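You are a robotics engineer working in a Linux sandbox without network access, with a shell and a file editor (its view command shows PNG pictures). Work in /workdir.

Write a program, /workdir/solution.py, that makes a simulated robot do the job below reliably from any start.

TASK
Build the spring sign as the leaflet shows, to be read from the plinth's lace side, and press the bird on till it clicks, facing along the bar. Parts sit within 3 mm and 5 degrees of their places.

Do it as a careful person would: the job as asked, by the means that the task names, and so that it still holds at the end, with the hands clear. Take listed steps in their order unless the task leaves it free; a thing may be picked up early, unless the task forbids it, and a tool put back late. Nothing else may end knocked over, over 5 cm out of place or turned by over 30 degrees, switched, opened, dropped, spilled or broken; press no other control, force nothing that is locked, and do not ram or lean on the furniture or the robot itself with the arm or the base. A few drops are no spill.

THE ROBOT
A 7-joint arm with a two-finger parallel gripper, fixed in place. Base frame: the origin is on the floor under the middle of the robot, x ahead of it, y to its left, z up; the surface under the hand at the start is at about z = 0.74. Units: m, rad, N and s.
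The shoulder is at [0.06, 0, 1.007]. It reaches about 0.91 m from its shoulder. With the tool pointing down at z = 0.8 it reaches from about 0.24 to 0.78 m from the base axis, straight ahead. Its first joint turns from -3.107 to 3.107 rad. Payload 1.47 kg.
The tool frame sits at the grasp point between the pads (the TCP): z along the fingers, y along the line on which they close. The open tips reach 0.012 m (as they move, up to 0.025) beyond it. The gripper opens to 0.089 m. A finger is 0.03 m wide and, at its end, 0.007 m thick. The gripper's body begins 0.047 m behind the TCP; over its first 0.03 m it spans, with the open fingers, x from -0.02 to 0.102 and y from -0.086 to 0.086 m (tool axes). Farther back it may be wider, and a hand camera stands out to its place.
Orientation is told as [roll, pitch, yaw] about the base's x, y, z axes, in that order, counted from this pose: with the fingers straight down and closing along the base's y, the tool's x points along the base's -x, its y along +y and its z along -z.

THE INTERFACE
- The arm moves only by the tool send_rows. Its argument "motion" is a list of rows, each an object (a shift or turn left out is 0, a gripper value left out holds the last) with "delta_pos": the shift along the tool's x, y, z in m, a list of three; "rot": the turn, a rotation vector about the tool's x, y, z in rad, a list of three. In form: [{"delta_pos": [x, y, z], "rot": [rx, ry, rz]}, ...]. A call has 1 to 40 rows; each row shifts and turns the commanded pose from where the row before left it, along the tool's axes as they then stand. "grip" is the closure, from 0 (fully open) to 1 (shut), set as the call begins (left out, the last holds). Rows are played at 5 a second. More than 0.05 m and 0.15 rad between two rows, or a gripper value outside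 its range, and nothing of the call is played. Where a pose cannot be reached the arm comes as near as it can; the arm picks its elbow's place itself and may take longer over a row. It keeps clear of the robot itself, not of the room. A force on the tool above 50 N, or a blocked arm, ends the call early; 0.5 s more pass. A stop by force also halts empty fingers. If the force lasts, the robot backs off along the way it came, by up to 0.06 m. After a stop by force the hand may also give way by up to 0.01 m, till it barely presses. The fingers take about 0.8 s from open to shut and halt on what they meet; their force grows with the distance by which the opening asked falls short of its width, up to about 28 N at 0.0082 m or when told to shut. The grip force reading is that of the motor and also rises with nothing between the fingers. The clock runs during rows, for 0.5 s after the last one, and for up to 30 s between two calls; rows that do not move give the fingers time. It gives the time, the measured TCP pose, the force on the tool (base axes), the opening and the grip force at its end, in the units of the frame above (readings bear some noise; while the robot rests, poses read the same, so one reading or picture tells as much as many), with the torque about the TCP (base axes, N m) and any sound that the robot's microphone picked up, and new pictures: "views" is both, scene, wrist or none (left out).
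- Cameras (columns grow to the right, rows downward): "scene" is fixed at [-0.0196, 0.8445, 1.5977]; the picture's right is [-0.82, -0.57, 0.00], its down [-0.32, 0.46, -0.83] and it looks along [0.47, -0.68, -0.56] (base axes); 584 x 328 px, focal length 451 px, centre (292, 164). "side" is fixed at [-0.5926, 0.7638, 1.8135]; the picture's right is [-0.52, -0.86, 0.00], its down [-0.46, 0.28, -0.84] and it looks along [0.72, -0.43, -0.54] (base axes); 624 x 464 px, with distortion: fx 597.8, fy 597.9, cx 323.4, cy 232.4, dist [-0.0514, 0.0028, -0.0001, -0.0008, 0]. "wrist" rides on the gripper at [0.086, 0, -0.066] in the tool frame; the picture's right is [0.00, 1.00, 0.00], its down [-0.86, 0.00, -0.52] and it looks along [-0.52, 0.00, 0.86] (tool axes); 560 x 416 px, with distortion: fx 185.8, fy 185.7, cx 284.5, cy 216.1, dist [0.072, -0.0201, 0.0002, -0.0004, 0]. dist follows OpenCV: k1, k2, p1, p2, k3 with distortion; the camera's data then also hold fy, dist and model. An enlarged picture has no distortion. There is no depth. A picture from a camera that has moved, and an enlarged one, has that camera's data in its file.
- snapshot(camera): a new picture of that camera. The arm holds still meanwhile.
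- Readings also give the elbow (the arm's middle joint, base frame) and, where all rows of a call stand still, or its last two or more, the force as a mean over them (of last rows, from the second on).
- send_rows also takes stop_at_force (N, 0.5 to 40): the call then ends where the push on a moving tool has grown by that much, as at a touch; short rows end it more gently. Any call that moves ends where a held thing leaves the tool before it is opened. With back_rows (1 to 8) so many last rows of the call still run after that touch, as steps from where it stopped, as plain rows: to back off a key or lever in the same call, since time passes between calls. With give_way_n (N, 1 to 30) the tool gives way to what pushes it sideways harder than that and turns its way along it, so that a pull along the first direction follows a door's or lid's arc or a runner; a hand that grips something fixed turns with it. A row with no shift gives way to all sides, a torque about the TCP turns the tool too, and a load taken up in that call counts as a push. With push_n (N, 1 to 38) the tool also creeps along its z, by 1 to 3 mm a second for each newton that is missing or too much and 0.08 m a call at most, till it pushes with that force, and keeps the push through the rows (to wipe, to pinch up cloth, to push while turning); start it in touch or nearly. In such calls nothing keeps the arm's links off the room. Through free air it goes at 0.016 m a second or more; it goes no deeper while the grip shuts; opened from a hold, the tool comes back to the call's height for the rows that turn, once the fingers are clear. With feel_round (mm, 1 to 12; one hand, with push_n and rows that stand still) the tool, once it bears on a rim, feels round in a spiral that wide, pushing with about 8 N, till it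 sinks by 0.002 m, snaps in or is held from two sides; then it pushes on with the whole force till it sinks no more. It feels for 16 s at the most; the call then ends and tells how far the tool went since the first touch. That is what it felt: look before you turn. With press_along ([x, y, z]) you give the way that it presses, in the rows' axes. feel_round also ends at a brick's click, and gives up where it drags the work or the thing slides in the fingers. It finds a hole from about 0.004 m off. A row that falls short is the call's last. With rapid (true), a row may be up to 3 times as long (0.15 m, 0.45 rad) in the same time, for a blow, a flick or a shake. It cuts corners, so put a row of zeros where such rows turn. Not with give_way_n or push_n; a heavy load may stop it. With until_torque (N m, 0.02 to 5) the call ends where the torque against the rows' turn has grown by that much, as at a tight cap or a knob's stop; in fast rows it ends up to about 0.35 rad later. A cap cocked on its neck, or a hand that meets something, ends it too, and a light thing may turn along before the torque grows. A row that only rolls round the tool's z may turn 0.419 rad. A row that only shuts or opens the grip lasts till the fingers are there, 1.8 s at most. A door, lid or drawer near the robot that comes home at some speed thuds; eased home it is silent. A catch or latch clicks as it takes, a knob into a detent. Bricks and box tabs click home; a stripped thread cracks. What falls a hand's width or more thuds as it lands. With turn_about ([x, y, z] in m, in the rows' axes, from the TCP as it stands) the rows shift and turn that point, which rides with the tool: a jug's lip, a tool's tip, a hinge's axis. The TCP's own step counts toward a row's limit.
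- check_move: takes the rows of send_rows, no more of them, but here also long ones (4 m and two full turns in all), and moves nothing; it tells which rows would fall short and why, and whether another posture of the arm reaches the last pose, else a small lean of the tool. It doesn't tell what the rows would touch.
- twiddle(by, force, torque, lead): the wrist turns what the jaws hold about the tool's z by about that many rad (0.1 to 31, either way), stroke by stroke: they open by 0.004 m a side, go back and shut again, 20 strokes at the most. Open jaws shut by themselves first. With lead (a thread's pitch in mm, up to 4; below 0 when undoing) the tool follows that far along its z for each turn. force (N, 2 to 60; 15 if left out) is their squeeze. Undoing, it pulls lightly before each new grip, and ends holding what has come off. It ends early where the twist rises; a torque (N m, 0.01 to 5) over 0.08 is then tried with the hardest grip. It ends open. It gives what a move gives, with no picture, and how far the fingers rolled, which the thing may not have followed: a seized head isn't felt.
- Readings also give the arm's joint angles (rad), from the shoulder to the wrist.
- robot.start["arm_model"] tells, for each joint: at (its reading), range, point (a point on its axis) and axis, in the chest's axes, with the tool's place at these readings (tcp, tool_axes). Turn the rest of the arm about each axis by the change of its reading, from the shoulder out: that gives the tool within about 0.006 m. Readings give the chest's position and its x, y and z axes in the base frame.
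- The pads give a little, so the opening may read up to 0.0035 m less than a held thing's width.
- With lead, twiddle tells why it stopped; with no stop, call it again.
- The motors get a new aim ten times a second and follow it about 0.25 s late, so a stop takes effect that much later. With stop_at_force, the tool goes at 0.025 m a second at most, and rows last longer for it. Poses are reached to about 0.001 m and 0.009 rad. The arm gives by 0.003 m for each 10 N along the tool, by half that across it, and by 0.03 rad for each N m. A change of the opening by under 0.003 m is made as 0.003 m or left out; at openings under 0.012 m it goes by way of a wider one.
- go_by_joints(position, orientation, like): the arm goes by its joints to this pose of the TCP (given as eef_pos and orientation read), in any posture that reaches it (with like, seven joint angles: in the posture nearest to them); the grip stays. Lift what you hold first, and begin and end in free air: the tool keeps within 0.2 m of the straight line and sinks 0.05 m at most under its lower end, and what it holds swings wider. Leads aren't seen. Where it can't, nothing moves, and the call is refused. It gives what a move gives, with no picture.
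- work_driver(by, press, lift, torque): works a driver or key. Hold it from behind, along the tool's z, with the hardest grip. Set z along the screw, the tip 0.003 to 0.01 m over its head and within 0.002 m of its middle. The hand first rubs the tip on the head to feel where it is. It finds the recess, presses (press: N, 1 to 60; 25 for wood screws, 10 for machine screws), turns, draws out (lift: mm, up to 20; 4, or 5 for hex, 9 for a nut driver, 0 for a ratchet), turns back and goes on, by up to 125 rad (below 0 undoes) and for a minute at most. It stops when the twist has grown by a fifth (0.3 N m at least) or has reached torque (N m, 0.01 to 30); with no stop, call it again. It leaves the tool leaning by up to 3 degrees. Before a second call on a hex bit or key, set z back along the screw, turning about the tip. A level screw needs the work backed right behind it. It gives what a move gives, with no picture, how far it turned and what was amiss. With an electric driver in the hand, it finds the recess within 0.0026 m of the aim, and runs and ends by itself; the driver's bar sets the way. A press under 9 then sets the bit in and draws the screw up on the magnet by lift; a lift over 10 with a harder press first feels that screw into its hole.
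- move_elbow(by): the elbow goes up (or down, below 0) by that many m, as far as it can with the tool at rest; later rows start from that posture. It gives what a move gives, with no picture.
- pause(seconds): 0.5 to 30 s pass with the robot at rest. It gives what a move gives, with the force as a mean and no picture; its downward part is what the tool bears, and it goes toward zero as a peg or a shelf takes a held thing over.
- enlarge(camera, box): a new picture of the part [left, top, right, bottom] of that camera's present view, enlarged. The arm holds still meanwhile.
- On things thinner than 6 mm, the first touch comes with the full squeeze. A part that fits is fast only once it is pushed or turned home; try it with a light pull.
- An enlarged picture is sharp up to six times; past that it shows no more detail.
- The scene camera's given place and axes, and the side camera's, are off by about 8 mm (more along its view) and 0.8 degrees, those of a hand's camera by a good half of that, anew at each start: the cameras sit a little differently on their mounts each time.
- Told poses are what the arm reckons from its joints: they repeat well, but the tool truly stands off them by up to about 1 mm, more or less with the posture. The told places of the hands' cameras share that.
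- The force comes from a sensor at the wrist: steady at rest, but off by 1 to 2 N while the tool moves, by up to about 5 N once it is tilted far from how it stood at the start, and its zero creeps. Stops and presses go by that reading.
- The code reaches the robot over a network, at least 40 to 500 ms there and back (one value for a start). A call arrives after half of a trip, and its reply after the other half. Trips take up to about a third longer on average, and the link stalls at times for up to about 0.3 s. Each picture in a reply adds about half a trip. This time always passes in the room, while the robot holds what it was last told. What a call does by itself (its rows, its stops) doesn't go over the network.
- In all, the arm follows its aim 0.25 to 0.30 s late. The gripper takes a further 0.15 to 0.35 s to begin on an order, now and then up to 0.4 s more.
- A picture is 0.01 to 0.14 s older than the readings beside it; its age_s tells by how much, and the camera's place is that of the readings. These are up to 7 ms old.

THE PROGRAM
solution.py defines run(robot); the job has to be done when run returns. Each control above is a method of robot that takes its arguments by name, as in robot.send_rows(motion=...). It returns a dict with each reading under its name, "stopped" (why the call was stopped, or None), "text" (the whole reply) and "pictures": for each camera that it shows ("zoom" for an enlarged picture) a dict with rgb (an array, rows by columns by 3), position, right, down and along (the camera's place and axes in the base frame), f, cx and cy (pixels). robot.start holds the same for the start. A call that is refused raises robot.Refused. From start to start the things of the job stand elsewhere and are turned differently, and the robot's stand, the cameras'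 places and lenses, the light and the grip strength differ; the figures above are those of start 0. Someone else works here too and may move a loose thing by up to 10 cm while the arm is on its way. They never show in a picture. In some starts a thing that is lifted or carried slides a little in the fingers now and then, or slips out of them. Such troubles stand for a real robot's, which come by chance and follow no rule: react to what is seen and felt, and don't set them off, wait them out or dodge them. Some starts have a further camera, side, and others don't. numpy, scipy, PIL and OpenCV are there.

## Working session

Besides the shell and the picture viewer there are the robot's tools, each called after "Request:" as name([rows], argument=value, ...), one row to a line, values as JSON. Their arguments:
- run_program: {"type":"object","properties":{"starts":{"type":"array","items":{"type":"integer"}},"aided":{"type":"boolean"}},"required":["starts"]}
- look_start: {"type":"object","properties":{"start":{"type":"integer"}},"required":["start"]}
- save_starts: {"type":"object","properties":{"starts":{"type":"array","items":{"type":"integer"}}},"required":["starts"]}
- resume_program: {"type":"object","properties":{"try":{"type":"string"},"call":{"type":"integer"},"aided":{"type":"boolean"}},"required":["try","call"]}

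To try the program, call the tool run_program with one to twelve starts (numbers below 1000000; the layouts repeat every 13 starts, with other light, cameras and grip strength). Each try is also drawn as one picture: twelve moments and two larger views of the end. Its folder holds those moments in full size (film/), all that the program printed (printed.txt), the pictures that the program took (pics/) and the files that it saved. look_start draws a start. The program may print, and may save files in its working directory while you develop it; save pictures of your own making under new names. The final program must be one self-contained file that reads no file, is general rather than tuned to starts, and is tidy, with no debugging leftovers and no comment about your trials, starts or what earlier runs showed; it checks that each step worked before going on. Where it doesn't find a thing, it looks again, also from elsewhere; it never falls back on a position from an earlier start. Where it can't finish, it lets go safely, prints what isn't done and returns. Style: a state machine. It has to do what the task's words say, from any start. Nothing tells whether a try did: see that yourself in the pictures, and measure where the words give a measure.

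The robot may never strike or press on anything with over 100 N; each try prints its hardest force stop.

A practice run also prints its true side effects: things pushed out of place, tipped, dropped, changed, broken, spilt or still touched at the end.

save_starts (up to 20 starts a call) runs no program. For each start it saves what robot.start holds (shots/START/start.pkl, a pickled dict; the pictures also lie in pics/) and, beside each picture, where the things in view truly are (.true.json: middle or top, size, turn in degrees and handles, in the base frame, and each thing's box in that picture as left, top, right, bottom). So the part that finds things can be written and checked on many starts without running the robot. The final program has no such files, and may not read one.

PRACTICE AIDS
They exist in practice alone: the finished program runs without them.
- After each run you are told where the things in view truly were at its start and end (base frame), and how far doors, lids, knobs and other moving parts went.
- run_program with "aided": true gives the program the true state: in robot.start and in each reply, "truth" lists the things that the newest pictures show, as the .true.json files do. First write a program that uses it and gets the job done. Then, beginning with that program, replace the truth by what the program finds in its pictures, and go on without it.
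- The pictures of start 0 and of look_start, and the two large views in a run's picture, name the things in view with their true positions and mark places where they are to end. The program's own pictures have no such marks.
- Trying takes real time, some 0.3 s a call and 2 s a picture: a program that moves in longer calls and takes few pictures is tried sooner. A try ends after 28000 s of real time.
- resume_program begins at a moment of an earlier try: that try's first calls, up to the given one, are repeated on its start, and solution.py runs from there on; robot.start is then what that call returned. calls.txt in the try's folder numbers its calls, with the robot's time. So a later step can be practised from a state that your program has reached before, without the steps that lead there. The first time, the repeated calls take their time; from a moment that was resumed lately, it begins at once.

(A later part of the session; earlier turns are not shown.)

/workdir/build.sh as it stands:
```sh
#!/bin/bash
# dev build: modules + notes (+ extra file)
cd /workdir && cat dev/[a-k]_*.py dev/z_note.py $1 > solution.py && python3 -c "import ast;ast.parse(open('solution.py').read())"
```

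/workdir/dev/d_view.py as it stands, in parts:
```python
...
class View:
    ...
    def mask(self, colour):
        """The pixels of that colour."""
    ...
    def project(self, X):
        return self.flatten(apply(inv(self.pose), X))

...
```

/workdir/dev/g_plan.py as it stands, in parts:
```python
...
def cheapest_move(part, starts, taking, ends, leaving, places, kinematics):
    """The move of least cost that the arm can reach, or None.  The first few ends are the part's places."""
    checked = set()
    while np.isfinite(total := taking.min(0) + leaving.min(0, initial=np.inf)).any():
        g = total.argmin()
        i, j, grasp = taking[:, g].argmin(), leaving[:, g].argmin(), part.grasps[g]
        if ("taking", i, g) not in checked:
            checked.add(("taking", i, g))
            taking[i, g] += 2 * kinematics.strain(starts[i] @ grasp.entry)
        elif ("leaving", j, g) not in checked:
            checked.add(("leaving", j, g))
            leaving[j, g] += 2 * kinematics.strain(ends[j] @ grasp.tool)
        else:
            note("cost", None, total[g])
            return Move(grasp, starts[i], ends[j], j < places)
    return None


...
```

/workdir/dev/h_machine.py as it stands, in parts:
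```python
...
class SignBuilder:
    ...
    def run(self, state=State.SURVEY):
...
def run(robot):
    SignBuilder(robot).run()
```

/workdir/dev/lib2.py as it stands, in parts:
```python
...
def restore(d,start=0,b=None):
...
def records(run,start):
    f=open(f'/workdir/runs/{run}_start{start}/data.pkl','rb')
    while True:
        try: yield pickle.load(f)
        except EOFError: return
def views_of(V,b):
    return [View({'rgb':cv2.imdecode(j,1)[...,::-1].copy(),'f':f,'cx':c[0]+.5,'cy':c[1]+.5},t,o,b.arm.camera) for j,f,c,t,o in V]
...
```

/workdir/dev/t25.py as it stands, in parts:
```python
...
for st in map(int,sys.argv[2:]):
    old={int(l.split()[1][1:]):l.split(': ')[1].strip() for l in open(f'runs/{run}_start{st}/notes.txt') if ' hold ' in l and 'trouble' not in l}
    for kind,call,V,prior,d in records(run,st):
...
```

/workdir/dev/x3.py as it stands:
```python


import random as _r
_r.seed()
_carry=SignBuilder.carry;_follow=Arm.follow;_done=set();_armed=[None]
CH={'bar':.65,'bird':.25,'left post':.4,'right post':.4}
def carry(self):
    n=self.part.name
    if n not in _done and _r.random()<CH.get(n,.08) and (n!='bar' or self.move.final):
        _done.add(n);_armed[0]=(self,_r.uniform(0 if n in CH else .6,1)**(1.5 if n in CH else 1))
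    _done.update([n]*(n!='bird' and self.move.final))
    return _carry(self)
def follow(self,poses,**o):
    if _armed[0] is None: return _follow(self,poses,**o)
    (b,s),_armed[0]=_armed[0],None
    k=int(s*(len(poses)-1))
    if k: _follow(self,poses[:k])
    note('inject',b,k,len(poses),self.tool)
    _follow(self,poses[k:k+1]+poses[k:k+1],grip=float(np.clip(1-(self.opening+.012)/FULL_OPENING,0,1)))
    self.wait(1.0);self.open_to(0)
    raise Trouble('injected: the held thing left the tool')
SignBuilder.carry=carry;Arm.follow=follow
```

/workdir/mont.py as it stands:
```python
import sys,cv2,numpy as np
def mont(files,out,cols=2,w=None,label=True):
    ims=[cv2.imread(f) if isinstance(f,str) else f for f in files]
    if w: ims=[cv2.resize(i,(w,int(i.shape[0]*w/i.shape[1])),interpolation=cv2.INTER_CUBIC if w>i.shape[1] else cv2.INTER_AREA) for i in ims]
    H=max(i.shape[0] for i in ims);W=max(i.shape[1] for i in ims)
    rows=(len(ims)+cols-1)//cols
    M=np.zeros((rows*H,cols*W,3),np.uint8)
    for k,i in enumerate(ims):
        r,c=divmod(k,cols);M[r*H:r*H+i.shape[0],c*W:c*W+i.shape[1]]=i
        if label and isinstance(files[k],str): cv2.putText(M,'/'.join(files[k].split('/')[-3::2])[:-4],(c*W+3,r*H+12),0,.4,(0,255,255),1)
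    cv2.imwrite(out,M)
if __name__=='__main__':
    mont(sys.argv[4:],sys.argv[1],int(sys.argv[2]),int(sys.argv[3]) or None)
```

Request:
run_program(starts=[40,41,42,43,44,45,46,47])

```text
start 40: the program crashed; ended at 93 s after 44 calls; force stops 0; side effects: sg s is still touched; picture: runs/020_start40/film.png
truly, at the start (base frame, m): pink letter middle [0.506, -0.208, 0.782], turned -110.0 degrees; yellow letter middle [0.424, 0.042, 0.782], turned -44.0 degrees; teal letter middle [0.608, -0.35, 0.782], turned 102.0 degrees; wooden tulip middle [0.568, 0.366, 0.783], turned 129.0 degrees; purple letter middle [0.721, -0.316, 0.782], turned -111.0 degrees; blue letter middle [0.551, 0.139, 0.782], turned 9.0 degrees; sign post middle [0.523, 0.265, 0.806], turned -96.0 degrees; sign post middle [0.518, 0.216, 0.806], turned -96.0 degrees; hello bar middle [0.747, -0.071, 0.762], turned -85.0 degrees; wooden bird middle [0.529, -0.416, 0.749], turned 50.0 degrees; post holder middle [0.521, 0.241, 0.752], turned -96.0 degrees; sign plinth middle [0.637, -0.066, 0.756], turned -79.0 degrees
truly, at the end (base frame, m): pink letter middle [0.506, -0.209, 0.831], turned -110.0 degrees; yellow letter middle [0.424, 0.042, 0.782], turned -44.0 degrees; teal letter middle [0.608, -0.35, 0.782], turned 102.0 degrees; wooden tulip middle [0.568, 0.366, 0.783], turned 129.0 degrees; purple letter middle [0.721, -0.316, 0.782], turned -111.0 degrees; blue letter middle [0.551, 0.139, 0.782], turned 9.0 degrees; sign post middle [0.523, 0.265, 0.806], turned -96.0 degrees; sign post middle [0.518, 0.216, 0.806], turned -96.0 degrees; hello bar middle [0.747, -0.071, 0.762], turned -85.0 degrees; wooden bird middle [0.529, -0.416, 0.749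], turned 50.0 degrees; sign plinth middle [0.637, -0.066, 0.756], turned -79.0 degrees
Traceback (most recent call last):
  File "solution.py", line 2127, in run
    SignBuilder(_Counted(robot)).run()
    ~~~~~~~~~~~~~~~~~~~~~~~~~~~~~~~~^^
  File "solution.py", line 1526, in run
    state = getattr(self, state.name.lower())()
  File "solution.py", line 2172, in carry
    _done.update([n]*(n!='bird' and self.move.final))
                 ~~~^^~~~~~~~~~~~~~~~~~~~~~~~~~~~~~~
TypeError: can't multiply sequence by non-int of type 'numpy.bool'

start 41: the program crashed; ended at 108 s after 42 calls; force stops 0; side effects: sg header is still touched; picture: runs/020_start41/film.png
truly, at the start (base frame, m): pink letter middle [0.657, -0.208, 0.782], turned 3.0 degrees; yellow letter middle [0.558, 0.254, 0.782], turned -121.0 degrees; teal letter middle [0.543, -0.079, 0.782], turned 56.0 degrees; wooden tulip middle [0.496, 0.151, 0.783], turned 170.0 degrees; purple letter middle [0.809, -0.271, 0.782], turned -5.0 degrees; blue letter middle [0.451, 0.189, 0.782], turned 66.0 degrees; sign post middle [0.541, 0.376, 0.806], turned -44.0 degrees; sign post middle [0.577, 0.342, 0.806], turned -44.0 degrees; hello bar middle [0.73, 0.09, 0.762], turned -79.0 degrees; wooden bird middle [0.578, -0.156, 0.749], turned 67.0 degrees; sign plinth middle [0.673, 0.04, 0.756], turned -79.0 degrees
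truly, at the end (base frame, m): pink letter middle [0.657, -0.208, 0.782], turned 3.0 degrees; yellow letter middle [0.558, 0.254, 0.782], turned -121.0 degrees; teal letter middle [0.543, -0.079, 0.782], turned 56.0 degrees; wooden tulip middle [0.496, 0.151, 0.783], turned 170.0 degrees; purple letter middle [0.809, -0.271, 0.782], turned -5.0 degrees; blue letter middle [0.451, 0.189, 0.782], turned 66.0 degrees; sign post middle [0.541, 0.376, 0.806], turned -44.0 degrees; sign post middle [0.577, 0.342, 0.806], turned -44.0 degrees; hello bar middle [0.73, 0.09, 0.812], turned -79.0 degrees; wooden bird middle [0.578, -0.156, 0.749], turned 67.0 degrees; sign plinth middle [0.673, 0.04, 0.756], turned -79.0 degrees; spring sign leaflet middle [0.925, 0.117, 0.873], turned -78.0 degrees; post holder middle [0.559, 0.359, 0.752], turned -44.0 degrees
Traceback (most recent call last):
  File "solution.py", line 2127, in run
    SignBuilder(_Counted(robot)).run()
    ~~~~~~~~~~~~~~~~~~~~~~~~~~~~~~~~^^
  File "solution.py", line 1526, in run
    state = getattr(self, state.name.lower())()
  File "solution.py", line 2172, in carry
    _done.update([n]*(n!='bird' and self.move.final))
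                 ~~~^^~~~~~~~~~~~~~~~~~~~~~~~~~~~~~~
TypeError: can't multiply sequence by non-int of type 'numpy.bool'

start 42: the program crashed; ended at 91 s after 38 calls; force stops 0; side effects: sg s is still touched; picture: runs/020_start42/film.png
truly, at the start (base frame, m): pink letter middle [0.58, -0.269, 0.782], turned 137.0 degrees; yellow letter middle [0.502, 0.19, 0.782], turned 10.0 degrees; teal letter middle [0.721, -0.254, 0.782], turned 50.0 degrees; wooden tulip middle [0.642, 0.306, 0.783], turned -149.0 degrees; purple letter middle [0.636, -0.334, 0.782], turned -55.0 degrees; blue letter middle [0.466, 0.137, 0.782], turned 150.0 degrees; sign post middle [0.688, 0.361, 0.806], turned -52.0 degrees; sign post middle [0.719, 0.322, 0.806], turned -52.0 degrees; hello bar middle [0.755, 0.028, 0.762], turned -79.0 degrees; wooden bird middle [0.446, -0.183, 0.749], turned -165.0 degrees
truly, at the end (base frame, m): pink letter middle [0.58, -0.268, 0.832], turned 136.0 degrees; yellow letter middle [0.502, 0.19, 0.782], turned 10.0 degrees; teal letter middle [0.721, -0.254, 0.782], turned 50.0 degrees; wooden tulip middle [0.642, 0.306, 0.783], turned -149.0 degrees; purple letter middle [0.636, -0.334, 0.782], turned -55.0 degrees; blue letter middle [0.466, 0.137, 0.782], turned 150.0 degrees; sign post middle [0.688, 0.361, 0.806], turned -52.0 degrees; sign post middle [0.719, 0.322, 0.806], turned -52.0 degrees; hello bar middle [0.755, 0.028, 0.762], turned -79.0 degrees; wooden bird middle [0.446, -0.183, 0.749], turned -165.0 degrees; sign plinth middle [0.637, 0.005, 0.756], turned -79.0 degrees; spring sign leaflet middle [0.909, -0.011, 0.873], turned -78.0 degrees; violet blotter middle [0.709, -0.669, 0.754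], turned -79.0 degrees
Traceback (most recent call last):
  File "solution.py", line 2127, in run
    SignBuilder(_Counted(robot)).run()
    ~~~~~~~~~~~~~~~~~~~~~~~~~~~~~~~~^^
  File "solution.py", line 1526, in run
    state = getattr(self, state.name.lower())()
  File "solution.py", line 2172, in carry
    _done.update([n]*(n!='bird' and self.move.final))
                 ~~~^^~~~~~~~~~~~~~~~~~~~~~~~~~~~~~~
TypeError: can't multiply sequence by non-int of type 'numpy.bool'

start 43: the program crashed; ended at 96 s after 42 calls; force stops 0; side effects: sg header is still touched; picture: runs/020_start43/film.png
truly, at the start (base frame, m): pink letter middle [0.757, -0.272, 0.782], turned -124.0 degrees; yellow letter middle [0.473, 0.268, 0.782], turned 143.0 degrees; teal letter middle [0.55, -0.367, 0.782], turned 177.0 degrees; wooden tulip middle [0.446, 0.331, 0.783], turned 84.0 degrees; purple letter middle [0.607, -0.231, 0.782], turned 127.0 degrees; blue letter middle [0.485, 0.404, 0.782], turned 144.0 degrees; sign post middle [0.6, 0.382, 0.806], turned -114.0 degrees; sign post middle [0.58, 0.336, 0.806], turned -114.0 degrees; hello bar middle [0.701, 0.109, 0.762], turned -73.0 degrees; wooden bird middle [0.864, -0.159, 0.749], turned -78.0 degrees; post holder middle [0.59, 0.359, 0.752], turned -114.0 degrees; sign plinth middle [0.637, 0.075, 0.756], turned -79.0 degrees
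truly, at the end (base frame, m): pink letter middle [0.757, -0.272, 0.782], turned -124.0 degrees; yellow letter middle [0.473, 0.268, 0.782], turned 143.0 degrees; teal letter middle [0.55, -0.367, 0.782], turned 177.0 degrees; wooden tulip middle [0.446, 0.331, 0.783], turned 84.0 degrees; purple letter middle [0.607, -0.231, 0.782], turned 127.0 degrees; blue letter middle [0.485, 0.404, 0.782], turned 144.0 degrees; sign post middle [0.6, 0.382, 0.806], turned -114.0 degrees; sign post middle [0.58, 0.336, 0.806], turned -114.0 degrees; hello bar middle [0.7, 0.109, 0.812], turned -73.0 degrees; wooden bird middle [0.864, -0.159, 0.749], turned -78.0 degrees; sign plinth middle [0.637, 0.075, 0.756], turned -79.0 degrees; spring sign leaflet middle [0.908, 0.136, 0.873], turned -74.0 degrees; post holder middle [0.59, 0.359, 0.752], turned -114.0 degrees
Traceback (most recent call last):
  File "solution.py", line 2127, in run
    SignBuilder(_Counted(robot)).run()
    ~~~~~~~~~~~~~~~~~~~~~~~~~~~~~~~~^^
  File "solution.py", line 1526, in run
    state = getattr(self, state.name.lower())()
  File "solution.py", line 2172, in carry
    _done.update([n]*(n!='bird' and self.move.final))
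                 ~~~^^~~~~~~~~~~~~~~~~~~~~~~~~~~~~~~
TypeError: can't multiply sequence by non-int of type 'numpy.bool'

start 44: the program crashed; ended at 83 s after 37 calls; force stops 0; side effects: sg s is still touched; picture: runs/020_start44/film.png
truly, at the start (base frame, m): pink letter middle [0.553, -0.446, 0.782], turned -110.0 degrees; yellow letter middle [0.609, 0.403, 0.782], turned -80.0 degrees; teal letter middle [0.596, -0.363, 0.782], turned -23.0 degrees; wooden tulip middle [0.39, 0.064, 0.783], turned 149.0 degrees; purple letter middle [0.719, -0.25, 0.782], turned 101.0 degrees; blue letter middle [0.811, 0.329, 0.782], turned -153.0 degrees; sign post middle [0.66, 0.282, 0.806], turned -57.0 degrees; sign post middle [0.687, 0.24, 0.806], turned -57.0 degrees; hello bar middle [0.715, -0.007, 0.762], turned -87.0 degrees; wooden bird middle [0.418, -0.189, 0.749], turned -158.0 degrees; sign plinth middle [0.637, 0.005, 0.756], turned -79.0 degrees; post holder middle [0.673, 0.261, 0.752], turned -57.0 degrees
truly, at the end (base frame, m): pink letter middle [0.554, -0.446, 0.832], turned -110.0 degrees; yellow letter middle [0.609, 0.403, 0.782], turned -80.0 degrees; teal letter middle [0.596, -0.363, 0.782], turned -23.0 degrees; wooden tulip middle [0.39, 0.064, 0.783], turned 149.0 degrees; purple letter middle [0.719, -0.25, 0.782], turned 101.0 degrees; blue letter middle [0.811, 0.329, 0.782], turned -153.0 degrees; sign post middle [0.66, 0.282, 0.806], turned -57.0 degrees; sign post middle [0.687, 0.24, 0.806], turned -57.0 degrees; hello bar middle [0.715, -0.007, 0.762], turned -87.0 degrees; wooden bird middle [0.418, -0.189, 0.749], turned -158.0 degrees; violet blotter middle [0.709, -0.669, 0.754], turned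 -79.0 degrees; vent card middle [0.796, -0.652, 0.754], turned -79.0 degrees; slatted rest middle [0.796, -0.652, 0.746], turned -79.0 degrees; felt pad middle [0.882, -0.635, 0.754], turned -79.0 degrees
Traceback (most recent call last):
  File "solution.py", line 2127, in run
    SignBuilder(_Counted(robot)).run()
    ~~~~~~~~~~~~~~~~~~~~~~~~~~~~~~~~^^
  File "solution.py", line 1526, in run
    state = getattr(self, state.name.lower())()
  File "solution.py", line 2172, in carry
    _done.update([n]*(n!='bird' and self.move.final))
                 ~~~^^~~~~~~~~~~~~~~~~~~~~~~~~~~~~~~
TypeError: can't multiply sequence by non-int of type 'numpy.bool'

start 45: the program crashed; ended at 104 s after 37 calls; force stops 0; side effects: sg s is still touched; picture: runs/020_start45/film.png
truly, at the start (base frame, m): pink letter middle [0.803, -0.265, 0.782], turned -74.0 degrees; yellow letter middle [0.397, 0.264, 0.782], turned -98.0 degrees; teal letter middle [0.756, -0.17, 0.782], turned 152.0 degrees; wooden tulip middle [0.473, 0.181, 0.783], turned -97.0 degrees; purple letter middle [0.581, -0.308, 0.782], turned 117.0 degrees; blue letter middle [0.702, 0.274, 0.782], turned -140.0 degrees; sign post middle [0.622, 0.341, 0.806], turned -74.0 degrees; sign post middle [0.636, 0.293, 0.806], turned -74.0 degrees; hello bar middle [0.704, 0.066, 0.762], turned -65.0 degrees; wooden bird middle [0.512, -0.132, 0.749], turned 56.0 degrees; post holder middle [0.629, 0.317, 0.752], turned -74.0 degrees
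truly, at the end (base frame, m): pink letter middle [0.804, -0.266, 0.832], turned -74.0 degrees; yellow letter middle [0.397, 0.264, 0.782], turned -98.0 degrees; teal letter middle [0.756, -0.17, 0.782], turned 152.0 degrees; wooden tulip middle [0.473, 0.181, 0.783], turned -97.0 degrees; purple letter middle [0.581, -0.308, 0.782], turned 117.0 degrees; blue letter middle [0.702, 0.274, 0.782], turned -140.0 degrees; sign post middle [0.622, 0.341, 0.806], turned -74.0 degrees; sign post middle [0.636, 0.293, 0.806], turned -74.0 degrees; hello bar middle [0.704, 0.066, 0.762], turned -65.0 degrees; wooden bird middle [0.512, -0.132, 0.749], turned 56.0 degrees; spring sign leaflet middle [0.921, 0.03, 0.873], turned -81.0 degrees; sign plinth middle [0.637, 0.004, 0.756], turned -79.0 degrees; felt pad middle [0.882, -0.636, 0.754], turned -79.0 degrees; vent card middle [0.796, -0.652, 0.754], turned -79.0 degrees; slatted rest middle [0.796, -0.652, 0.746], turned -79.0 degrees; violet blotter middle [0.709, -0.669, 0.754], turned -79.0 degrees
Traceback (most recent call last):
  File "solution.py", line 2127, in run
    SignBuilder(_Counted(robot)).run()
    ~~~~~~~~~~~~~~~~~~~~~~~~~~~~~~~~^^
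  File "solution.py", line 1526, in run
    state = getattr(self, state.name.lower())()
  File "solution.py", line 2172, in carry
    _done.update([n]*(n!='bird' and self.move.final))
                 ~~~^^~~~~~~~~~~~~~~~~~~~~~~~~~~~~~~
TypeError: can't multiply sequence by non-int of type 'numpy.bool'

start 46: the program crashed; ended at 98 s after 38 calls; force stops 0; side effects: sg header is still touched; picture: runs/020_start46/film.png
truly, at the start (base frame, m): pink letter middle [0.596, -0.405, 0.782], turned -148.0 degrees; yellow letter middle [0.42, 0.15, 0.782], turned -131.0 degrees; teal letter middle [0.523, -0.122, 0.782], turned -20.0 degrees; wooden tulip middle [0.487, 0.277, 0.783], turned 31.0 degrees; purple letter middle [0.669, -0.257, 0.782], turned 23.0 degrees; blue letter middle [0.745, 0.4, 0.782], turned -85.0 degrees; sign post middle [0.651, 0.349, 0.806], turned -42.0 degrees; sign post middle [0.688, 0.316, 0.806], turned -42.0 degrees; hello bar middle [0.699, -0.011, 0.762], turned -79.0 degrees; wooden bird middle [0.799, -0.22, 0.749], turned -40.0 degrees; post holder middle [0.669, 0.333, 0.752], turned -42.0 degrees
truly, at the end (base frame, m): pink letter middle [0.596, -0.405, 0.782], turned -148.0 degrees; yellow letter middle [0.42, 0.15, 0.782], turned -131.0 degrees; teal letter middle [0.523, -0.122, 0.782], turned -20.0 degrees; wooden tulip middle [0.487, 0.277, 0.783], turned 31.0 degrees; purple letter middle [0.669, -0.257, 0.782], turned 23.0 degrees; blue letter middle [0.745, 0.4, 0.782], turned -85.0 degrees; sign post middle [0.651, 0.349, 0.806], turned -42.0 degrees; sign post middle [0.688, 0.316, 0.806], turned -42.0 degrees; hello bar middle [0.698, -0.011, 0.812], turned -79.0 degrees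; wooden bird middle [0.799, -0.22, 0.749], turned -40.0 degrees; sign plinth middle [0.637, 0.004, 0.756], turned -79.0 degrees; spring sign leaflet middle [0.897, 0.075, 0.873], turned -83.0 degrees; post holder middle [0.669, 0.333, 0.752], turned -42.0 degrees
Traceback (most recent call last):
  File "solution.py", line 2127, in run
    SignBuilder(_Counted(robot)).run()
    ~~~~~~~~~~~~~~~~~~~~~~~~~~~~~~~~^^
  File "solution.py", line 1526, in run
    state = getattr(self, state.name.lower())()
  File "solution.py", line 2172, in carry
    _done.update([n]*(n!='bird' and self.move.final))
                 ~~~^^~~~~~~~~~~~~~~~~~~~~~~~~~~~~~~
TypeError: can't multiply sequence by non-int of type 'numpy.bool'

start 47: the program crashed; ended at 101 s after 40 calls; force stops 0; side effects: sg s is still touched; picture: runs/020_start47/film.png
truly, at the start (base frame, m): pink letter middle [0.855, -0.228, 0.782], turned 65.0 degrees; yellow letter middle [0.812, 0.355, 0.782], turned 130.0 degrees; teal letter middle [0.533, -0.15, 0.782], turned -135.0 degrees; wooden tulip middle [0.421, -0.026, 0.783], turned 103.0 degrees; purple letter middle [0.478, -0.08, 0.782], turned -67.0 degrees; blue letter middle [0.478, 0.201, 0.782], turned 52.0 degrees; sign post middle [0.689, 0.293, 0.806], turned -82.0 degrees; sign post middle [0.696, 0.244, 0.806], turned -82.0 degrees; hello bar middle [0.752, -0.052, 0.762], turned -85.0 degrees; wooden bird middle [0.488, -0.22, 0.749], turned -176.0 degrees; sign plinth middle [0.637, 0.005, 0.756], turned -79.0 degrees; post holder middle [0.692, 0.268, 0.752], turned -82.0 degrees
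truly, at the end (base frame, m): pink letter middle [0.855, -0.229, 0.832], turned 65.0 degrees; yellow letter middle [0.812, 0.355, 0.782], turned 130.0 degrees; teal letter middle [0.533, -0.15, 0.782], turned -135.0 degrees; wooden tulip middle [0.421, -0.026, 0.783], turned 103.0 degrees; purple letter middle [0.478, -0.08, 0.782], turned -67.0 degrees; blue letter middle [0.478, 0.201, 0.782], turned 52.0 degrees; sign post middle [0.689, 0.293, 0.806], turned -82.0 degrees; sign post middle [0.696, 0.244, 0.806], turned -82.0 degrees; hello bar middle [0.752, -0.052, 0.762], turned -85.0 degrees; wooden bird middle [0.488, -0.22, 0.749], turned -176.0 degrees; spring sign leaflet middle [0.924, 0.06, 0.873], turned -76.0 degrees; sign plinth middle [0.637, 0.005, 0.756], turned -79.0 degrees; felt pad middle [0.882, -0.635, 0.754], turned -79.0 degrees; vent card middle [0.796, -0.652, 0.754], turned -79.0 degrees; slatted rest middle [0.796, -0.652, 0.746], turned -79.0 degrees
Traceback (most recent call last):
  File "solution.py", line 2127, in run
    SignBuilder(_Counted(robot)).run()
    ~~~~~~~~~~~~~~~~~~~~~~~~~~~~~~~~^^
  File "solution.py", line 1526, in run
    state = getattr(self, state.name.lower())()
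  File "solution.py", line 2172, in carry
    _done.update([n]*(n!='bird' and self.move.final))
                 ~~~^^~~~~~~~~~~~~~~~~~~~~~~~~~~~~~~
TypeError: can't multiply sequence by non-int of type 'numpy.bool'
```

```bash
cd /workdir && sed -i "s/_done.update(\[n\]\*(n!='bird' and self.move.final))/_done.update([n]*bool(n!='bird' and self.move.final))/" dev/x3.py && sed -i 's/return Move(grasp, starts\[i\], ends\[j\], j < places)/return Move(grasp, starts[i], ends[j], bool(j < places))/' dev/g_plan.py && ./build.sh dev/x3.py
```

```text
(no output)
```

Request:
run_program(starts=[40,41,42,43,44,45,46,47])

```text
start 40: the program ran to its end; ended at 1073 s after 543 calls; force stops 0; side effects: none; picture: runs/021_start40/film.png
truly, at the start (base frame, m): pink letter middle [0.506, -0.208, 0.782], turned -110.0 degrees; yellow letter middle [0.424, 0.042, 0.782], turned -44.0 degrees; teal letter middle [0.608, -0.35, 0.782], turned 102.0 degrees; wooden tulip middle [0.568, 0.366, 0.783], turned 129.0 degrees; purple letter middle [0.721, -0.316, 0.782], turned -111.0 degrees; blue letter middle [0.551, 0.139, 0.782], turned 9.0 degrees; sign post middle [0.523, 0.265, 0.806], turned -96.0 degrees; sign post middle [0.518, 0.216, 0.806], turned -96.0 degrees; hello bar middle [0.747, -0.071, 0.762], turned -85.0 degrees; wooden bird middle [0.529, -0.416, 0.749], turned 50.0 degrees; post holder middle [0.521, 0.241, 0.752], turned -96.0 degrees; sign plinth middle [0.637, -0.066, 0.756], turned -79.0 degrees
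truly, at the end (base frame, m): pink letter middle [0.613, 0.051, 0.798], turned -79.0 degrees; yellow letter middle [0.622, 0.004, 0.798], turned -79.0 degrees; teal letter middle [0.632, -0.043, 0.798], turned -79.0 degrees; wooden tulip middle [0.64, -0.09, 0.799], turned -79.0 degrees; purple letter middle [0.65, -0.138, 0.798], turned -79.0 degrees; blue letter middle [0.658, -0.185, 0.798], turned -79.0 degrees; sign post middle [0.606, 0.087, 0.816], turned 101.0 degrees; sign post middle [0.563, 0.228, 0.746], turned -176.0 degrees; hello bar middle [0.747, -0.071, 0.762], turned -85.0 degrees; wooden bird middle [0.529, -0.416, 0.749], turned 50.0 degrees; sign plinth middle [0.636, -0.067, 0.756], turned -79.0 degrees; post holder middle [0.521, 0.241, 0.752], turned -96.0 degrees
Trouble while trying to bring the part over where it is to go: injected: the held thing left the tool
Not done: right post, bar, bird.

start 41: the program ran to its end; ended at 1246 s after 616 calls; force stops 0; side effects: none; picture: runs/021_start41/film.png
truly, at the start (base frame, m): pink letter middle [0.657, -0.208, 0.782], turned 3.0 degrees; yellow letter middle [0.558, 0.254, 0.782], turned -121.0 degrees; teal letter middle [0.543, -0.079, 0.782], turned 56.0 degrees; wooden tulip middle [0.496, 0.151, 0.783], turned 170.0 degrees; purple letter middle [0.809, -0.271, 0.782], turned -5.0 degrees; blue letter middle [0.451, 0.189, 0.782], turned 66.0 degrees; sign post middle [0.541, 0.376, 0.806], turned -44.0 degrees; sign post middle [0.577, 0.342, 0.806], turned -44.0 degrees; hello bar middle [0.73, 0.09, 0.762], turned -79.0 degrees; wooden bird middle [0.578, -0.156, 0.749], turned 67.0 degrees; sign plinth middle [0.673, 0.04, 0.756], turned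 -79.0 degrees
truly, at the end (base frame, m): pink letter middle [0.65, 0.157, 0.798], turned -79.0 degrees; yellow letter middle [0.659, 0.11, 0.798], turned -79.0 degrees; teal letter middle [0.668, 0.063, 0.798], turned -79.0 degrees; wooden tulip middle [0.677, 0.016, 0.799], turned 101.0 degrees; purple letter middle [0.687, -0.031, 0.798], turned -79.0 degrees; blue letter middle [0.696, -0.078, 0.798], turned -79.0 degrees; sign post middle [0.643, 0.194, 0.816], turned -72.0 degrees; sign post middle [0.703, -0.114, 0.816], turned 108.0 degrees; hello bar middle [0.673, 0.04, 0.884], turned -79.0 degrees; wooden bird middle [0.673, 0.041, 0.92], turned -79.0 degrees; sign plinth middle [0.673, 0.04, 0.756], turned -79.0 degrees
Trouble while trying to bring the part over where it is to go: injected: the held thing left the tool
Trouble while trying to bring the part over where it is to go: injected: the held thing left the tool
Trouble while trying to bring the part over where it is to go: injected: the held thing left the tool
Trouble while trying to bring the part over where it is to go: injected: the held thing left the tool
The sign is built.

start 42: the program ran to its end; ended at 1065 s after 583 calls; force stops 0; side effects: none; picture: runs/021_start42/film.png
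truly, at the start (base frame, m): pink letter middle [0.58, -0.269, 0.782], turned 137.0 degrees; yellow letter middle [0.502, 0.19, 0.782], turned 10.0 degrees; teal letter middle [0.721, -0.254, 0.782], turned 50.0 degrees; wooden tulip middle [0.642, 0.306, 0.783], turned -149.0 degrees; purple letter middle [0.636, -0.334, 0.782], turned -55.0 degrees; blue letter middle [0.466, 0.137, 0.782], turned 150.0 degrees; sign post middle [0.688, 0.361, 0.806], turned -52.0 degrees; sign post middle [0.719, 0.322, 0.806], turned -52.0 degrees; hello bar middle [0.755, 0.028, 0.762], turned -79.0 degrees; wooden bird middle [0.446, -0.183, 0.749], turned -165.0 degrees
truly, at the end (base frame, m): pink letter middle [0.615, 0.122, 0.798], turned -79.0 degrees; yellow letter middle [0.623, 0.075, 0.798], turned -79.0 degrees; teal letter middle [0.633, 0.028, 0.798], turned -79.0 degrees; wooden tulip middle [0.642, -0.018, 0.799], turned 101.0 degrees; purple letter middle [0.651, -0.066, 0.798], turned -79.0 degrees; blue letter middle [0.66, -0.113, 0.798], turned -79.0 degrees; sign post middle [0.608, 0.159, 0.816], turned -109.0 degrees; sign post middle [0.668, -0.15, 0.816], turned -139.0 degrees; hello bar middle [0.638, 0.005, 0.884], turned 101.0 degrees; wooden bird middle [0.638, 0.005, 0.92], turned -79.0 degrees; sign plinth middle [0.637, 0.005, 0.756], turned -79.0 degrees
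Trouble while trying to go over the part and see that it is still there: the bar isn't where it was
Trouble while trying to bring the part over where it is to go: injected: the held thing left the tool
The sign is built.

start 43: the program ran to its end; ended at 1415 s after 811 calls; force stops 0; side effects: none; picture: runs/021_start43/film.png
truly, at the start (base frame, m): pink letter middle [0.757, -0.272, 0.782], turned -124.0 degrees; yellow letter middle [0.473, 0.268, 0.782], turned 143.0 degrees; teal letter middle [0.55, -0.367, 0.782], turned 177.0 degrees; wooden tulip middle [0.446, 0.331, 0.783], turned 84.0 degrees; purple letter middle [0.607, -0.231, 0.782], turned 127.0 degrees; blue letter middle [0.485, 0.404, 0.782], turned 144.0 degrees; sign post middle [0.6, 0.382, 0.806], turned -114.0 degrees; sign post middle [0.58, 0.336, 0.806], turned -114.0 degrees; hello bar middle [0.701, 0.109, 0.762], turned -73.0 degrees; wooden bird middle [0.864, -0.159, 0.749], turned -78.0 degrees; post holder middle [0.59, 0.359, 0.752], turned -114.0 degrees; sign plinth middle [0.637, 0.075, 0.756], turned -79.0 degrees
truly, at the end (base frame, m): pink letter middle [0.614, 0.193, 0.798], turned -79.0 degrees; yellow letter middle [0.624, 0.146, 0.798], turned -79.0 degrees; teal letter middle [0.632, 0.099, 0.798], turned -79.0 degrees; wooden tulip middle [0.642, 0.052, 0.799], turned -79.0 degrees; purple letter middle [0.651, 0.005, 0.798], turned -79.0 degrees; blue letter middle [0.66, -0.043, 0.798], turned -79.0 degrees; sign post middle [0.667, -0.079, 0.816], turned 101.0 degrees; sign post middle [0.607, 0.229, 0.816], turned 22.0 degrees; hello bar middle [0.636, 0.075, 0.884], turned 101.0 degrees; wooden bird middle [0.636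, 0.075, 0.92], turned -79.0 degrees; sign plinth middle [0.637, 0.075, 0.756], turned -79.0 degrees
Trouble while trying to bring the part over where it is to go: injected: the held thing left the tool
The sign is built.

start 44: the program ran to its end; ended at 1266 s after 632 calls; force stops 0; side effects: none; picture: runs/021_start44/film.png
truly, at the start (base frame, m): pink letter middle [0.553, -0.446, 0.782], turned -110.0 degrees; yellow letter middle [0.609, 0.403, 0.782], turned -80.0 degrees; teal letter middle [0.596, -0.363, 0.782], turned -23.0 degrees; wooden tulip middle [0.39, 0.064, 0.783], turned 149.0 degrees; purple letter middle [0.719, -0.25, 0.782], turned 101.0 degrees; blue letter middle [0.811, 0.329, 0.782], turned -153.0 degrees; sign post middle [0.66, 0.282, 0.806], turned -57.0 degrees; sign post middle [0.687, 0.24, 0.806], turned -57.0 degrees; hello bar middle [0.715, -0.007, 0.762], turned -87.0 degrees; wooden bird middle [0.418, -0.189, 0.749], turned -158.0 degrees; sign plinth middle [0.637, 0.005, 0.756], turned -79.0 degrees; post holder middle [0.673, 0.261, 0.752], turned -57.0 degrees
truly, at the end (base frame, m): pink letter middle [0.613, 0.123, 0.798], turned -79.0 degrees; yellow letter middle [0.622, 0.077, 0.798], turned -79.0 degrees; teal letter middle [0.632, 0.029, 0.798], turned -79.0 degrees; wooden tulip middle [0.641, -0.017, 0.799], turned 101.0 degrees; purple letter middle [0.65, -0.065, 0.798], turned -79.0 degrees; blue letter middle [0.66, -0.112, 0.798], turned -79.0 degrees; sign post middle [0.633, 0.155, 0.778], turned -176.0 degrees; sign post middle [0.687, 0.24, 0.806], turned -57.0 degrees; hello bar middle [0.715, -0.007, 0.762], turned -87.0 degrees; wooden bird middle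 [0.418, -0.189, 0.749], turned -158.0 degrees; sign plinth middle [0.636, 0.006, 0.756], turned -79.0 degrees; post holder middle [0.673, 0.261, 0.752], turned -57.0 degrees
Trouble while trying to bring the part over where it is to go: injected: the held thing left the tool
Trouble while trying to bring the part over where it is to go: injected: the held thing left the tool
Not done: left post, right post, bar, bird.

start 45: the program ran to its end; ended at 956 s after 300 calls; force stops 0; side effects: none; picture: runs/021_start45/film.png
truly, at the start (base frame, m): pink letter middle [0.803, -0.265, 0.782], turned -74.0 degrees; yellow letter middle [0.397, 0.264, 0.782], turned -98.0 degrees; teal letter middle [0.756, -0.17, 0.782], turned 152.0 degrees; wooden tulip middle [0.473, 0.181, 0.783], turned -97.0 degrees; purple letter middle [0.581, -0.308, 0.782], turned 117.0 degrees; blue letter middle [0.702, 0.274, 0.782], turned -140.0 degrees; sign post middle [0.622, 0.341, 0.806], turned -74.0 degrees; sign post middle [0.636, 0.293, 0.806], turned -74.0 degrees; hello bar middle [0.704, 0.066, 0.762], turned -65.0 degrees; wooden bird middle [0.512, -0.132, 0.749], turned 56.0 degrees; post holder middle [0.629, 0.317, 0.752], turned -74.0 degrees
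truly, at the end (base frame, m): pink letter middle [0.562, -0.093, 0.761], turned 79.0 degrees; yellow letter middle [0.397, 0.264, 0.782], turned -98.0 degrees; teal letter middle [0.756, -0.17, 0.782], turned 152.0 degrees; wooden tulip middle [0.473, 0.181, 0.783], turned -97.0 degrees; purple letter middle [0.581, -0.308, 0.782], turned 117.0 degrees; blue letter middle [0.702, 0.274, 0.782], turned -140.0 degrees; sign post middle [0.622, 0.341, 0.806], turned -74.0 degrees; sign post middle [0.636, 0.293, 0.806], turned -74.0 degrees; hello bar middle [0.704, 0.066, 0.762], turned -65.0 degrees; wooden bird middle [0.512, -0.132, 0.749], turned 56.0 degrees; sign plinth middle [0.637, 0.004, 0.756], turned -79.0 degrees
Trouble while trying to bring the part over where it is to go: injected: the held thing left the tool
Not done: S, P, R, tulip, N, G, left post, right post, bar, bird.

start 46: the program ran to its end; ended at 1278 s after 651 calls; force stops 0; side effects: none; picture: runs/021_start46/film.png
truly, at the start (base frame, m): pink letter middle [0.596, -0.405, 0.782], turned -148.0 degrees; yellow letter middle [0.42, 0.15, 0.782], turned -131.0 degrees; teal letter middle [0.523, -0.122, 0.782], turned -20.0 degrees; wooden tulip middle [0.487, 0.277, 0.783], turned 31.0 degrees; purple letter middle [0.669, -0.257, 0.782], turned 23.0 degrees; blue letter middle [0.745, 0.4, 0.782], turned -85.0 degrees; sign post middle [0.651, 0.349, 0.806], turned -42.0 degrees; sign post middle [0.688, 0.316, 0.806], turned -42.0 degrees; hello bar middle [0.699, -0.011, 0.762], turned -79.0 degrees; wooden bird middle [0.799, -0.22, 0.749], turned -40.0 degrees; post holder middle [0.669, 0.333, 0.752], turned -42.0 degrees
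truly, at the end (base frame, m): pink letter middle [0.613, 0.121, 0.798], turned -80.0 degrees; yellow letter middle [0.622, 0.074, 0.798], turned -79.0 degrees; teal letter middle [0.631, 0.027, 0.798], turned -79.0 degrees; wooden tulip middle [0.639, -0.02, 0.799], turned -79.0 degrees; purple letter middle [0.648, -0.067, 0.798], turned -80.0 degrees; blue letter middle [0.657, -0.114, 0.798], turned -80.0 degrees; sign post middle [0.606, 0.158, 0.816], turned 63.0 degrees; sign post middle [0.708, -0.049, 0.746], turned -168.0 degrees; hello bar middle [0.729, -0.005, 0.762], turned -79.0 degrees; wooden bird middle [0.799, -0.22, 0.749], turned -40.0 degrees; sign plinth middle [0.635, 0.004, 0.756], turned -80.0 degrees
Trouble while trying to go over the part and see that it is still there: the bar isn't where it was
Trouble while trying to bring the part over where it is to go: injected: the held thing left the tool
Not done: right post, bar, bird.

start 47: the program ran to its end; ended at 1087 s after 324 calls; force stops 0; side effects: none; picture: runs/021_start47/film.png
truly, at the start (base frame, m): pink letter middle [0.855, -0.228, 0.782], turned 65.0 degrees; yellow letter middle [0.812, 0.355, 0.782], turned 130.0 degrees; teal letter middle [0.533, -0.15, 0.782], turned -135.0 degrees; wooden tulip middle [0.421, -0.026, 0.783], turned 103.0 degrees; purple letter middle [0.478, -0.08, 0.782], turned -67.0 degrees; blue letter middle [0.478, 0.201, 0.782], turned 52.0 degrees; sign post middle [0.689, 0.293, 0.806], turned -82.0 degrees; sign post middle [0.696, 0.244, 0.806], turned -82.0 degrees; hello bar middle [0.752, -0.052, 0.762], turned -85.0 degrees; wooden bird middle [0.488, -0.22, 0.749], turned -176.0 degrees; sign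 plinth middle [0.637, 0.005, 0.756], turned -79.0 degrees; post holder middle [0.692, 0.268, 0.752], turned -82.0 degrees
truly, at the end (base frame, m): pink letter middle [0.615, 0.122, 0.798], turned -79.0 degrees; yellow letter middle [0.772, 0.322, 0.749], turned 130.0 degrees; teal letter middle [0.533, -0.15, 0.782], turned -135.0 degrees; wooden tulip middle [0.421, -0.026, 0.783], turned 103.0 degrees; purple letter middle [0.478, -0.08, 0.782], turned -67.0 degrees; blue letter middle [0.478, 0.201, 0.782], turned 52.0 degrees; sign post middle [0.689, 0.293, 0.806], turned -82.0 degrees; sign post middle [0.696, 0.244, 0.806], turned -82.0 degrees; hello bar middle [0.752, -0.052, 0.762], turned -85.0 degrees; wooden bird middle [0.488, -0.22, 0.749], turned -176.0 degrees; sign plinth middle [0.637, 0.005, 0.756], turned -79.0 degrees
Trouble while trying to bring the part over where it is to go: stopped in row 14: the held thing left the tool
Trouble while trying to take the part and lift it: stopped in row 6: the held thing left the tool
Not done: P, R, tulip, N, G, left post, right post, bar, bird.
```

```bash
cd /workdir && for s in 40 44 45 46 47; do echo "== $s"; ./nt 021 $s "inject|trouble|located|planned" 150 | awk '/inject|trouble/{f=1} f' | grep -A3 -E "inject|trouble" | tail -8 | cut -d' ' -f2-; done; F=""; for s in 40 44 45 46 47; do F="$F $(ls runs/021_start$s/d*loc*.jpg | tail -2)"; done; python3 mont.py v/a.jpg 4 400 $F
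```

```text
== 40
c236 inject left post: 5 12 (546.8 171.9 983.4 | 127.2 -127.2 0.4)
c239 trouble left post: CARRY injected: the held thing left the tool at (562.3 150.7 984.6 | 130.1 -124.3 0.6) from (518.0 214.5 908.9 | 121.2 -13
c258 located left post: lead 0.00 None #52 #53
c272 located left post: lead 1.00 (523.0 264.8 745.5 | 0.1 0 84.4) #54 #55
c272 planned left post: w12 final True cost 0.2 tilt 0>0 end (606.0 86.2 755.2 | -0.1 -0.1 -79.2)
== 44
c170 planned tulip: w12 final True cost 0.5 tilt 11>0 end (641.3 -18.4 755.8 | -0.1 0 101.2)
c195 located N: lead 0.23 (718.9 -249.3 739.5 | -0.1 0 101.6) #33 #34
--
c291 inject left post: 4 11 (647.9 260.3 983.4 | -92.0 -154.3 0.1)
c294 trouble left post: CARRY injected: the held thing left the tool at (639.2 233.1 985.8 | -97.7 -150.4 -1.2) from (659.0 283.4 909.5 | -85.7 -1
c347 located left post: lead 0.00 None #56 #57
c385 located left post: lead 0.00 None #58 #59
c487 located left post: lead 0.00 None #60 #61
== 45
c63 inject S: 15 21 (577.5 9.1 904.3 | -112.1 140.4 -0.4)
c66 trouble S: CARRY injected: the held thing left the tool at (585.9 36.8 903.8 | -118.8 134.8 -0.4) from (459.3 -360.2 854.0 | 0.3 -180.0 -0.2) 
c85 located S: lead 0.24 (570.3 -52.0 762.4 | 79.4 64.4 -76.6) #10 #11
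c85 planned S: none
c102 located S: lead 0.47 (570.2 -52.2 762.4 | 79.4 64.5 -76.6) #12 #13
== 46
c127 located R: lead 0.62 (522.6 -121.2 739.4 | 0 0 -20.1) #23 #24
c127 planned R: w12 final True cost 0 tilt 0>0 end (632.2 28.4 756.4 | 0 0 -78.9)
c157 located tulip: lead 0.53 (487.1 277.3 740.0 | 0 0.1 -148.7) #30 #31
--
c334 inject right post: 17 28 (671.6 19.6 984.4 | 170.3 -49.9 7.1)
c337 trouble right post: CARRY injected: the held thing left the tool at (671.5 -1.6 983.6 | 167.1 -58.6 7.3) from (687.3 314.9 909.8 | -160.3 -72
c498 planned right post: none
c521 planned right post: none
== 47
c59 located S: lead 0.31 (791.5 -271.0 751.4 | -50.0 -98.3 92.4) #5 #6
c59 planned S: w44 final False cost 5.2 tilt 53>40 end (620.0 -300.0 740.2 | 0 0 -60.0)
c81 located S: lead 0.26 (621.2 -299.4 740.2 | 0 0 -59.4) #10 #11
--
c117 trouble P: GRIP stopped in row 6: the held thing left the tool at (806.4 349.8 866.1 | -151.6 -55.3 -47.6) from (755.2 245.1 870.4 | 170.6 -6
c136 located P: lead 0.54 (804.8 349.1 751.4 | -46.7 -101.4 95.3) #20 #21
c136 planned P: none
c150 located P: lead 0.51 (804.5 349.0 751.4 | -46.7 -101.4 95.2) #22 #23
```

View /workdir/v/a.jpg

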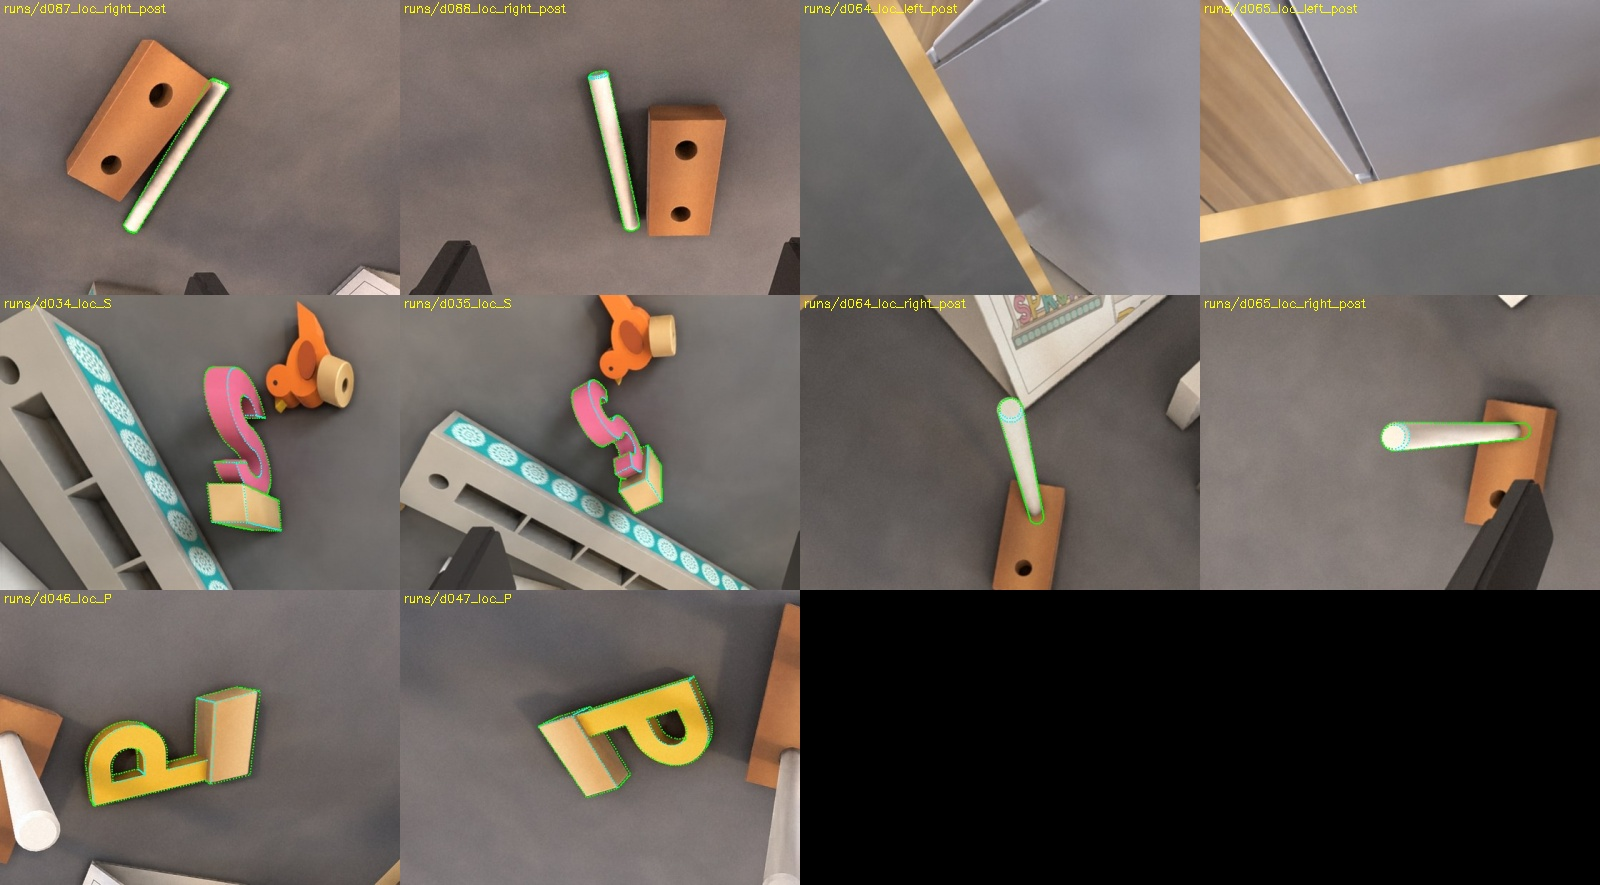

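```bash
cd /workdir && cat > dev/t31.py <<'EOF'
exec(open('dev/lib2.py').read())
fs=[]
for st,c,pt in ((44,294,(.633,.155,.778)),(46,400,(.708,-.049,.746))):
    for kind,call,V,prior,d in records('021',st):
        if kind=='stock' and call>c: break
    b=restore(d,st);views=views_of(V,b)
    for k,v in enumerate(sorted(views,key=lambda v:np.linalg.norm(v.project(np.array(pt))-v.size/2))[:2]):
        u=v.project(np.array(pt)).astype(int);x0,y0=np.clip(u-(70,50),0,v.size-(140,100))
        im=v.raw[y0:y0+100,x0:x0+140,::-1];m=cv2.cvtColor(np.uint8(v.mask('white')[y0:y0+100,x0:x0+140])*255,cv2.COLOR_GRAY2BGR)
        f=f'/tmp/o{st}_{k}.png';cv2.imwrite(f,cv2.resize(np.vstack([im,m]),None,fx=2,fy=2));fs.append(f)
import subprocess;subprocess.run(['python3','mont.py','v/a.jpg','4','280']+fs)
EOF
OMP_NUM_THREADS=1 python3 dev/t31.py; grep -E "found (left|right) post" runs/021_start4[46]/notes.txt | cut -c10-130 | sed -e 's/notes.txt//' | awk 'NR%3==0' | head -20
```

```text
start44/:190 c138 found left post: lead 0.00 (658.3 283.0 745.6 | 0.2 -0.0 122.9)
start44/:229 c149 found right post: lead 0.00 (685.5 240.6 745.5 | 0.0 0.3 -57.2)
start44/:439 c309 found left post: lead 0.00 None
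start44/:463 c320 found right post: lead 0.00 (685.5 240.2 745.5 | 0.2 0.1 122.8)
start44/:512 c343 found left post: lead 0.00 (290.2 548.9 745.5 | -8.6 89.7 8.6)
start44/:539 c357 found right post: lead 0.00 (685.1 240.8 745.5 | -0.1 0.3 -57.1)
start44/:593 c380 found left post: lead 0.00 (319.2 554.3 745.5 | -8.7 89.7 8.7)
start44/:627 c396 found right post: lead 0.00 (685.5 240.0 745.5 | -0.2 0.1 -57.1)
start44/:689 c419 found left post: lead 0.00 None
start44/:711 c431 found right post: lead 0.00 (685.4 240.7 745.5 | 0.2 0.1 123.0)
start44/:756 c454 found left post: lead 0.00 None
start44/:785 c471 found right post: lead 0.00 (686.2 241.4 745.5 | 0.5 0.2 -57.1)
start44/:830 c497 found left post: lead 0.00 None
start44/:861 c508 found right post: lead 0.00 (685.3 240.2 745.5 | -0.3 0.2 -57.3)
start44/:923 c535 found left post: lead 0.00 None
start44/:944 c546 found right post: lead 0.00 (685.4 240.7 745.5 | 0.4 0.1 122.8)
start44/:976 c570 found left post: lead 0.00 None
start44/:999 c581 found right post: lead 0.00 (685.7 240.6 745.5 | 0.0 0.2 -57.2)
start44/:1038 c604 found left post: lead 0.00 (312.6 553.1 745.5 | -8.7 89.7 8.7)
start44/:1058 c619 found right post: lead 0.00 (685.5 240.3 745.5 | 0.2 0.1 122.9)
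```

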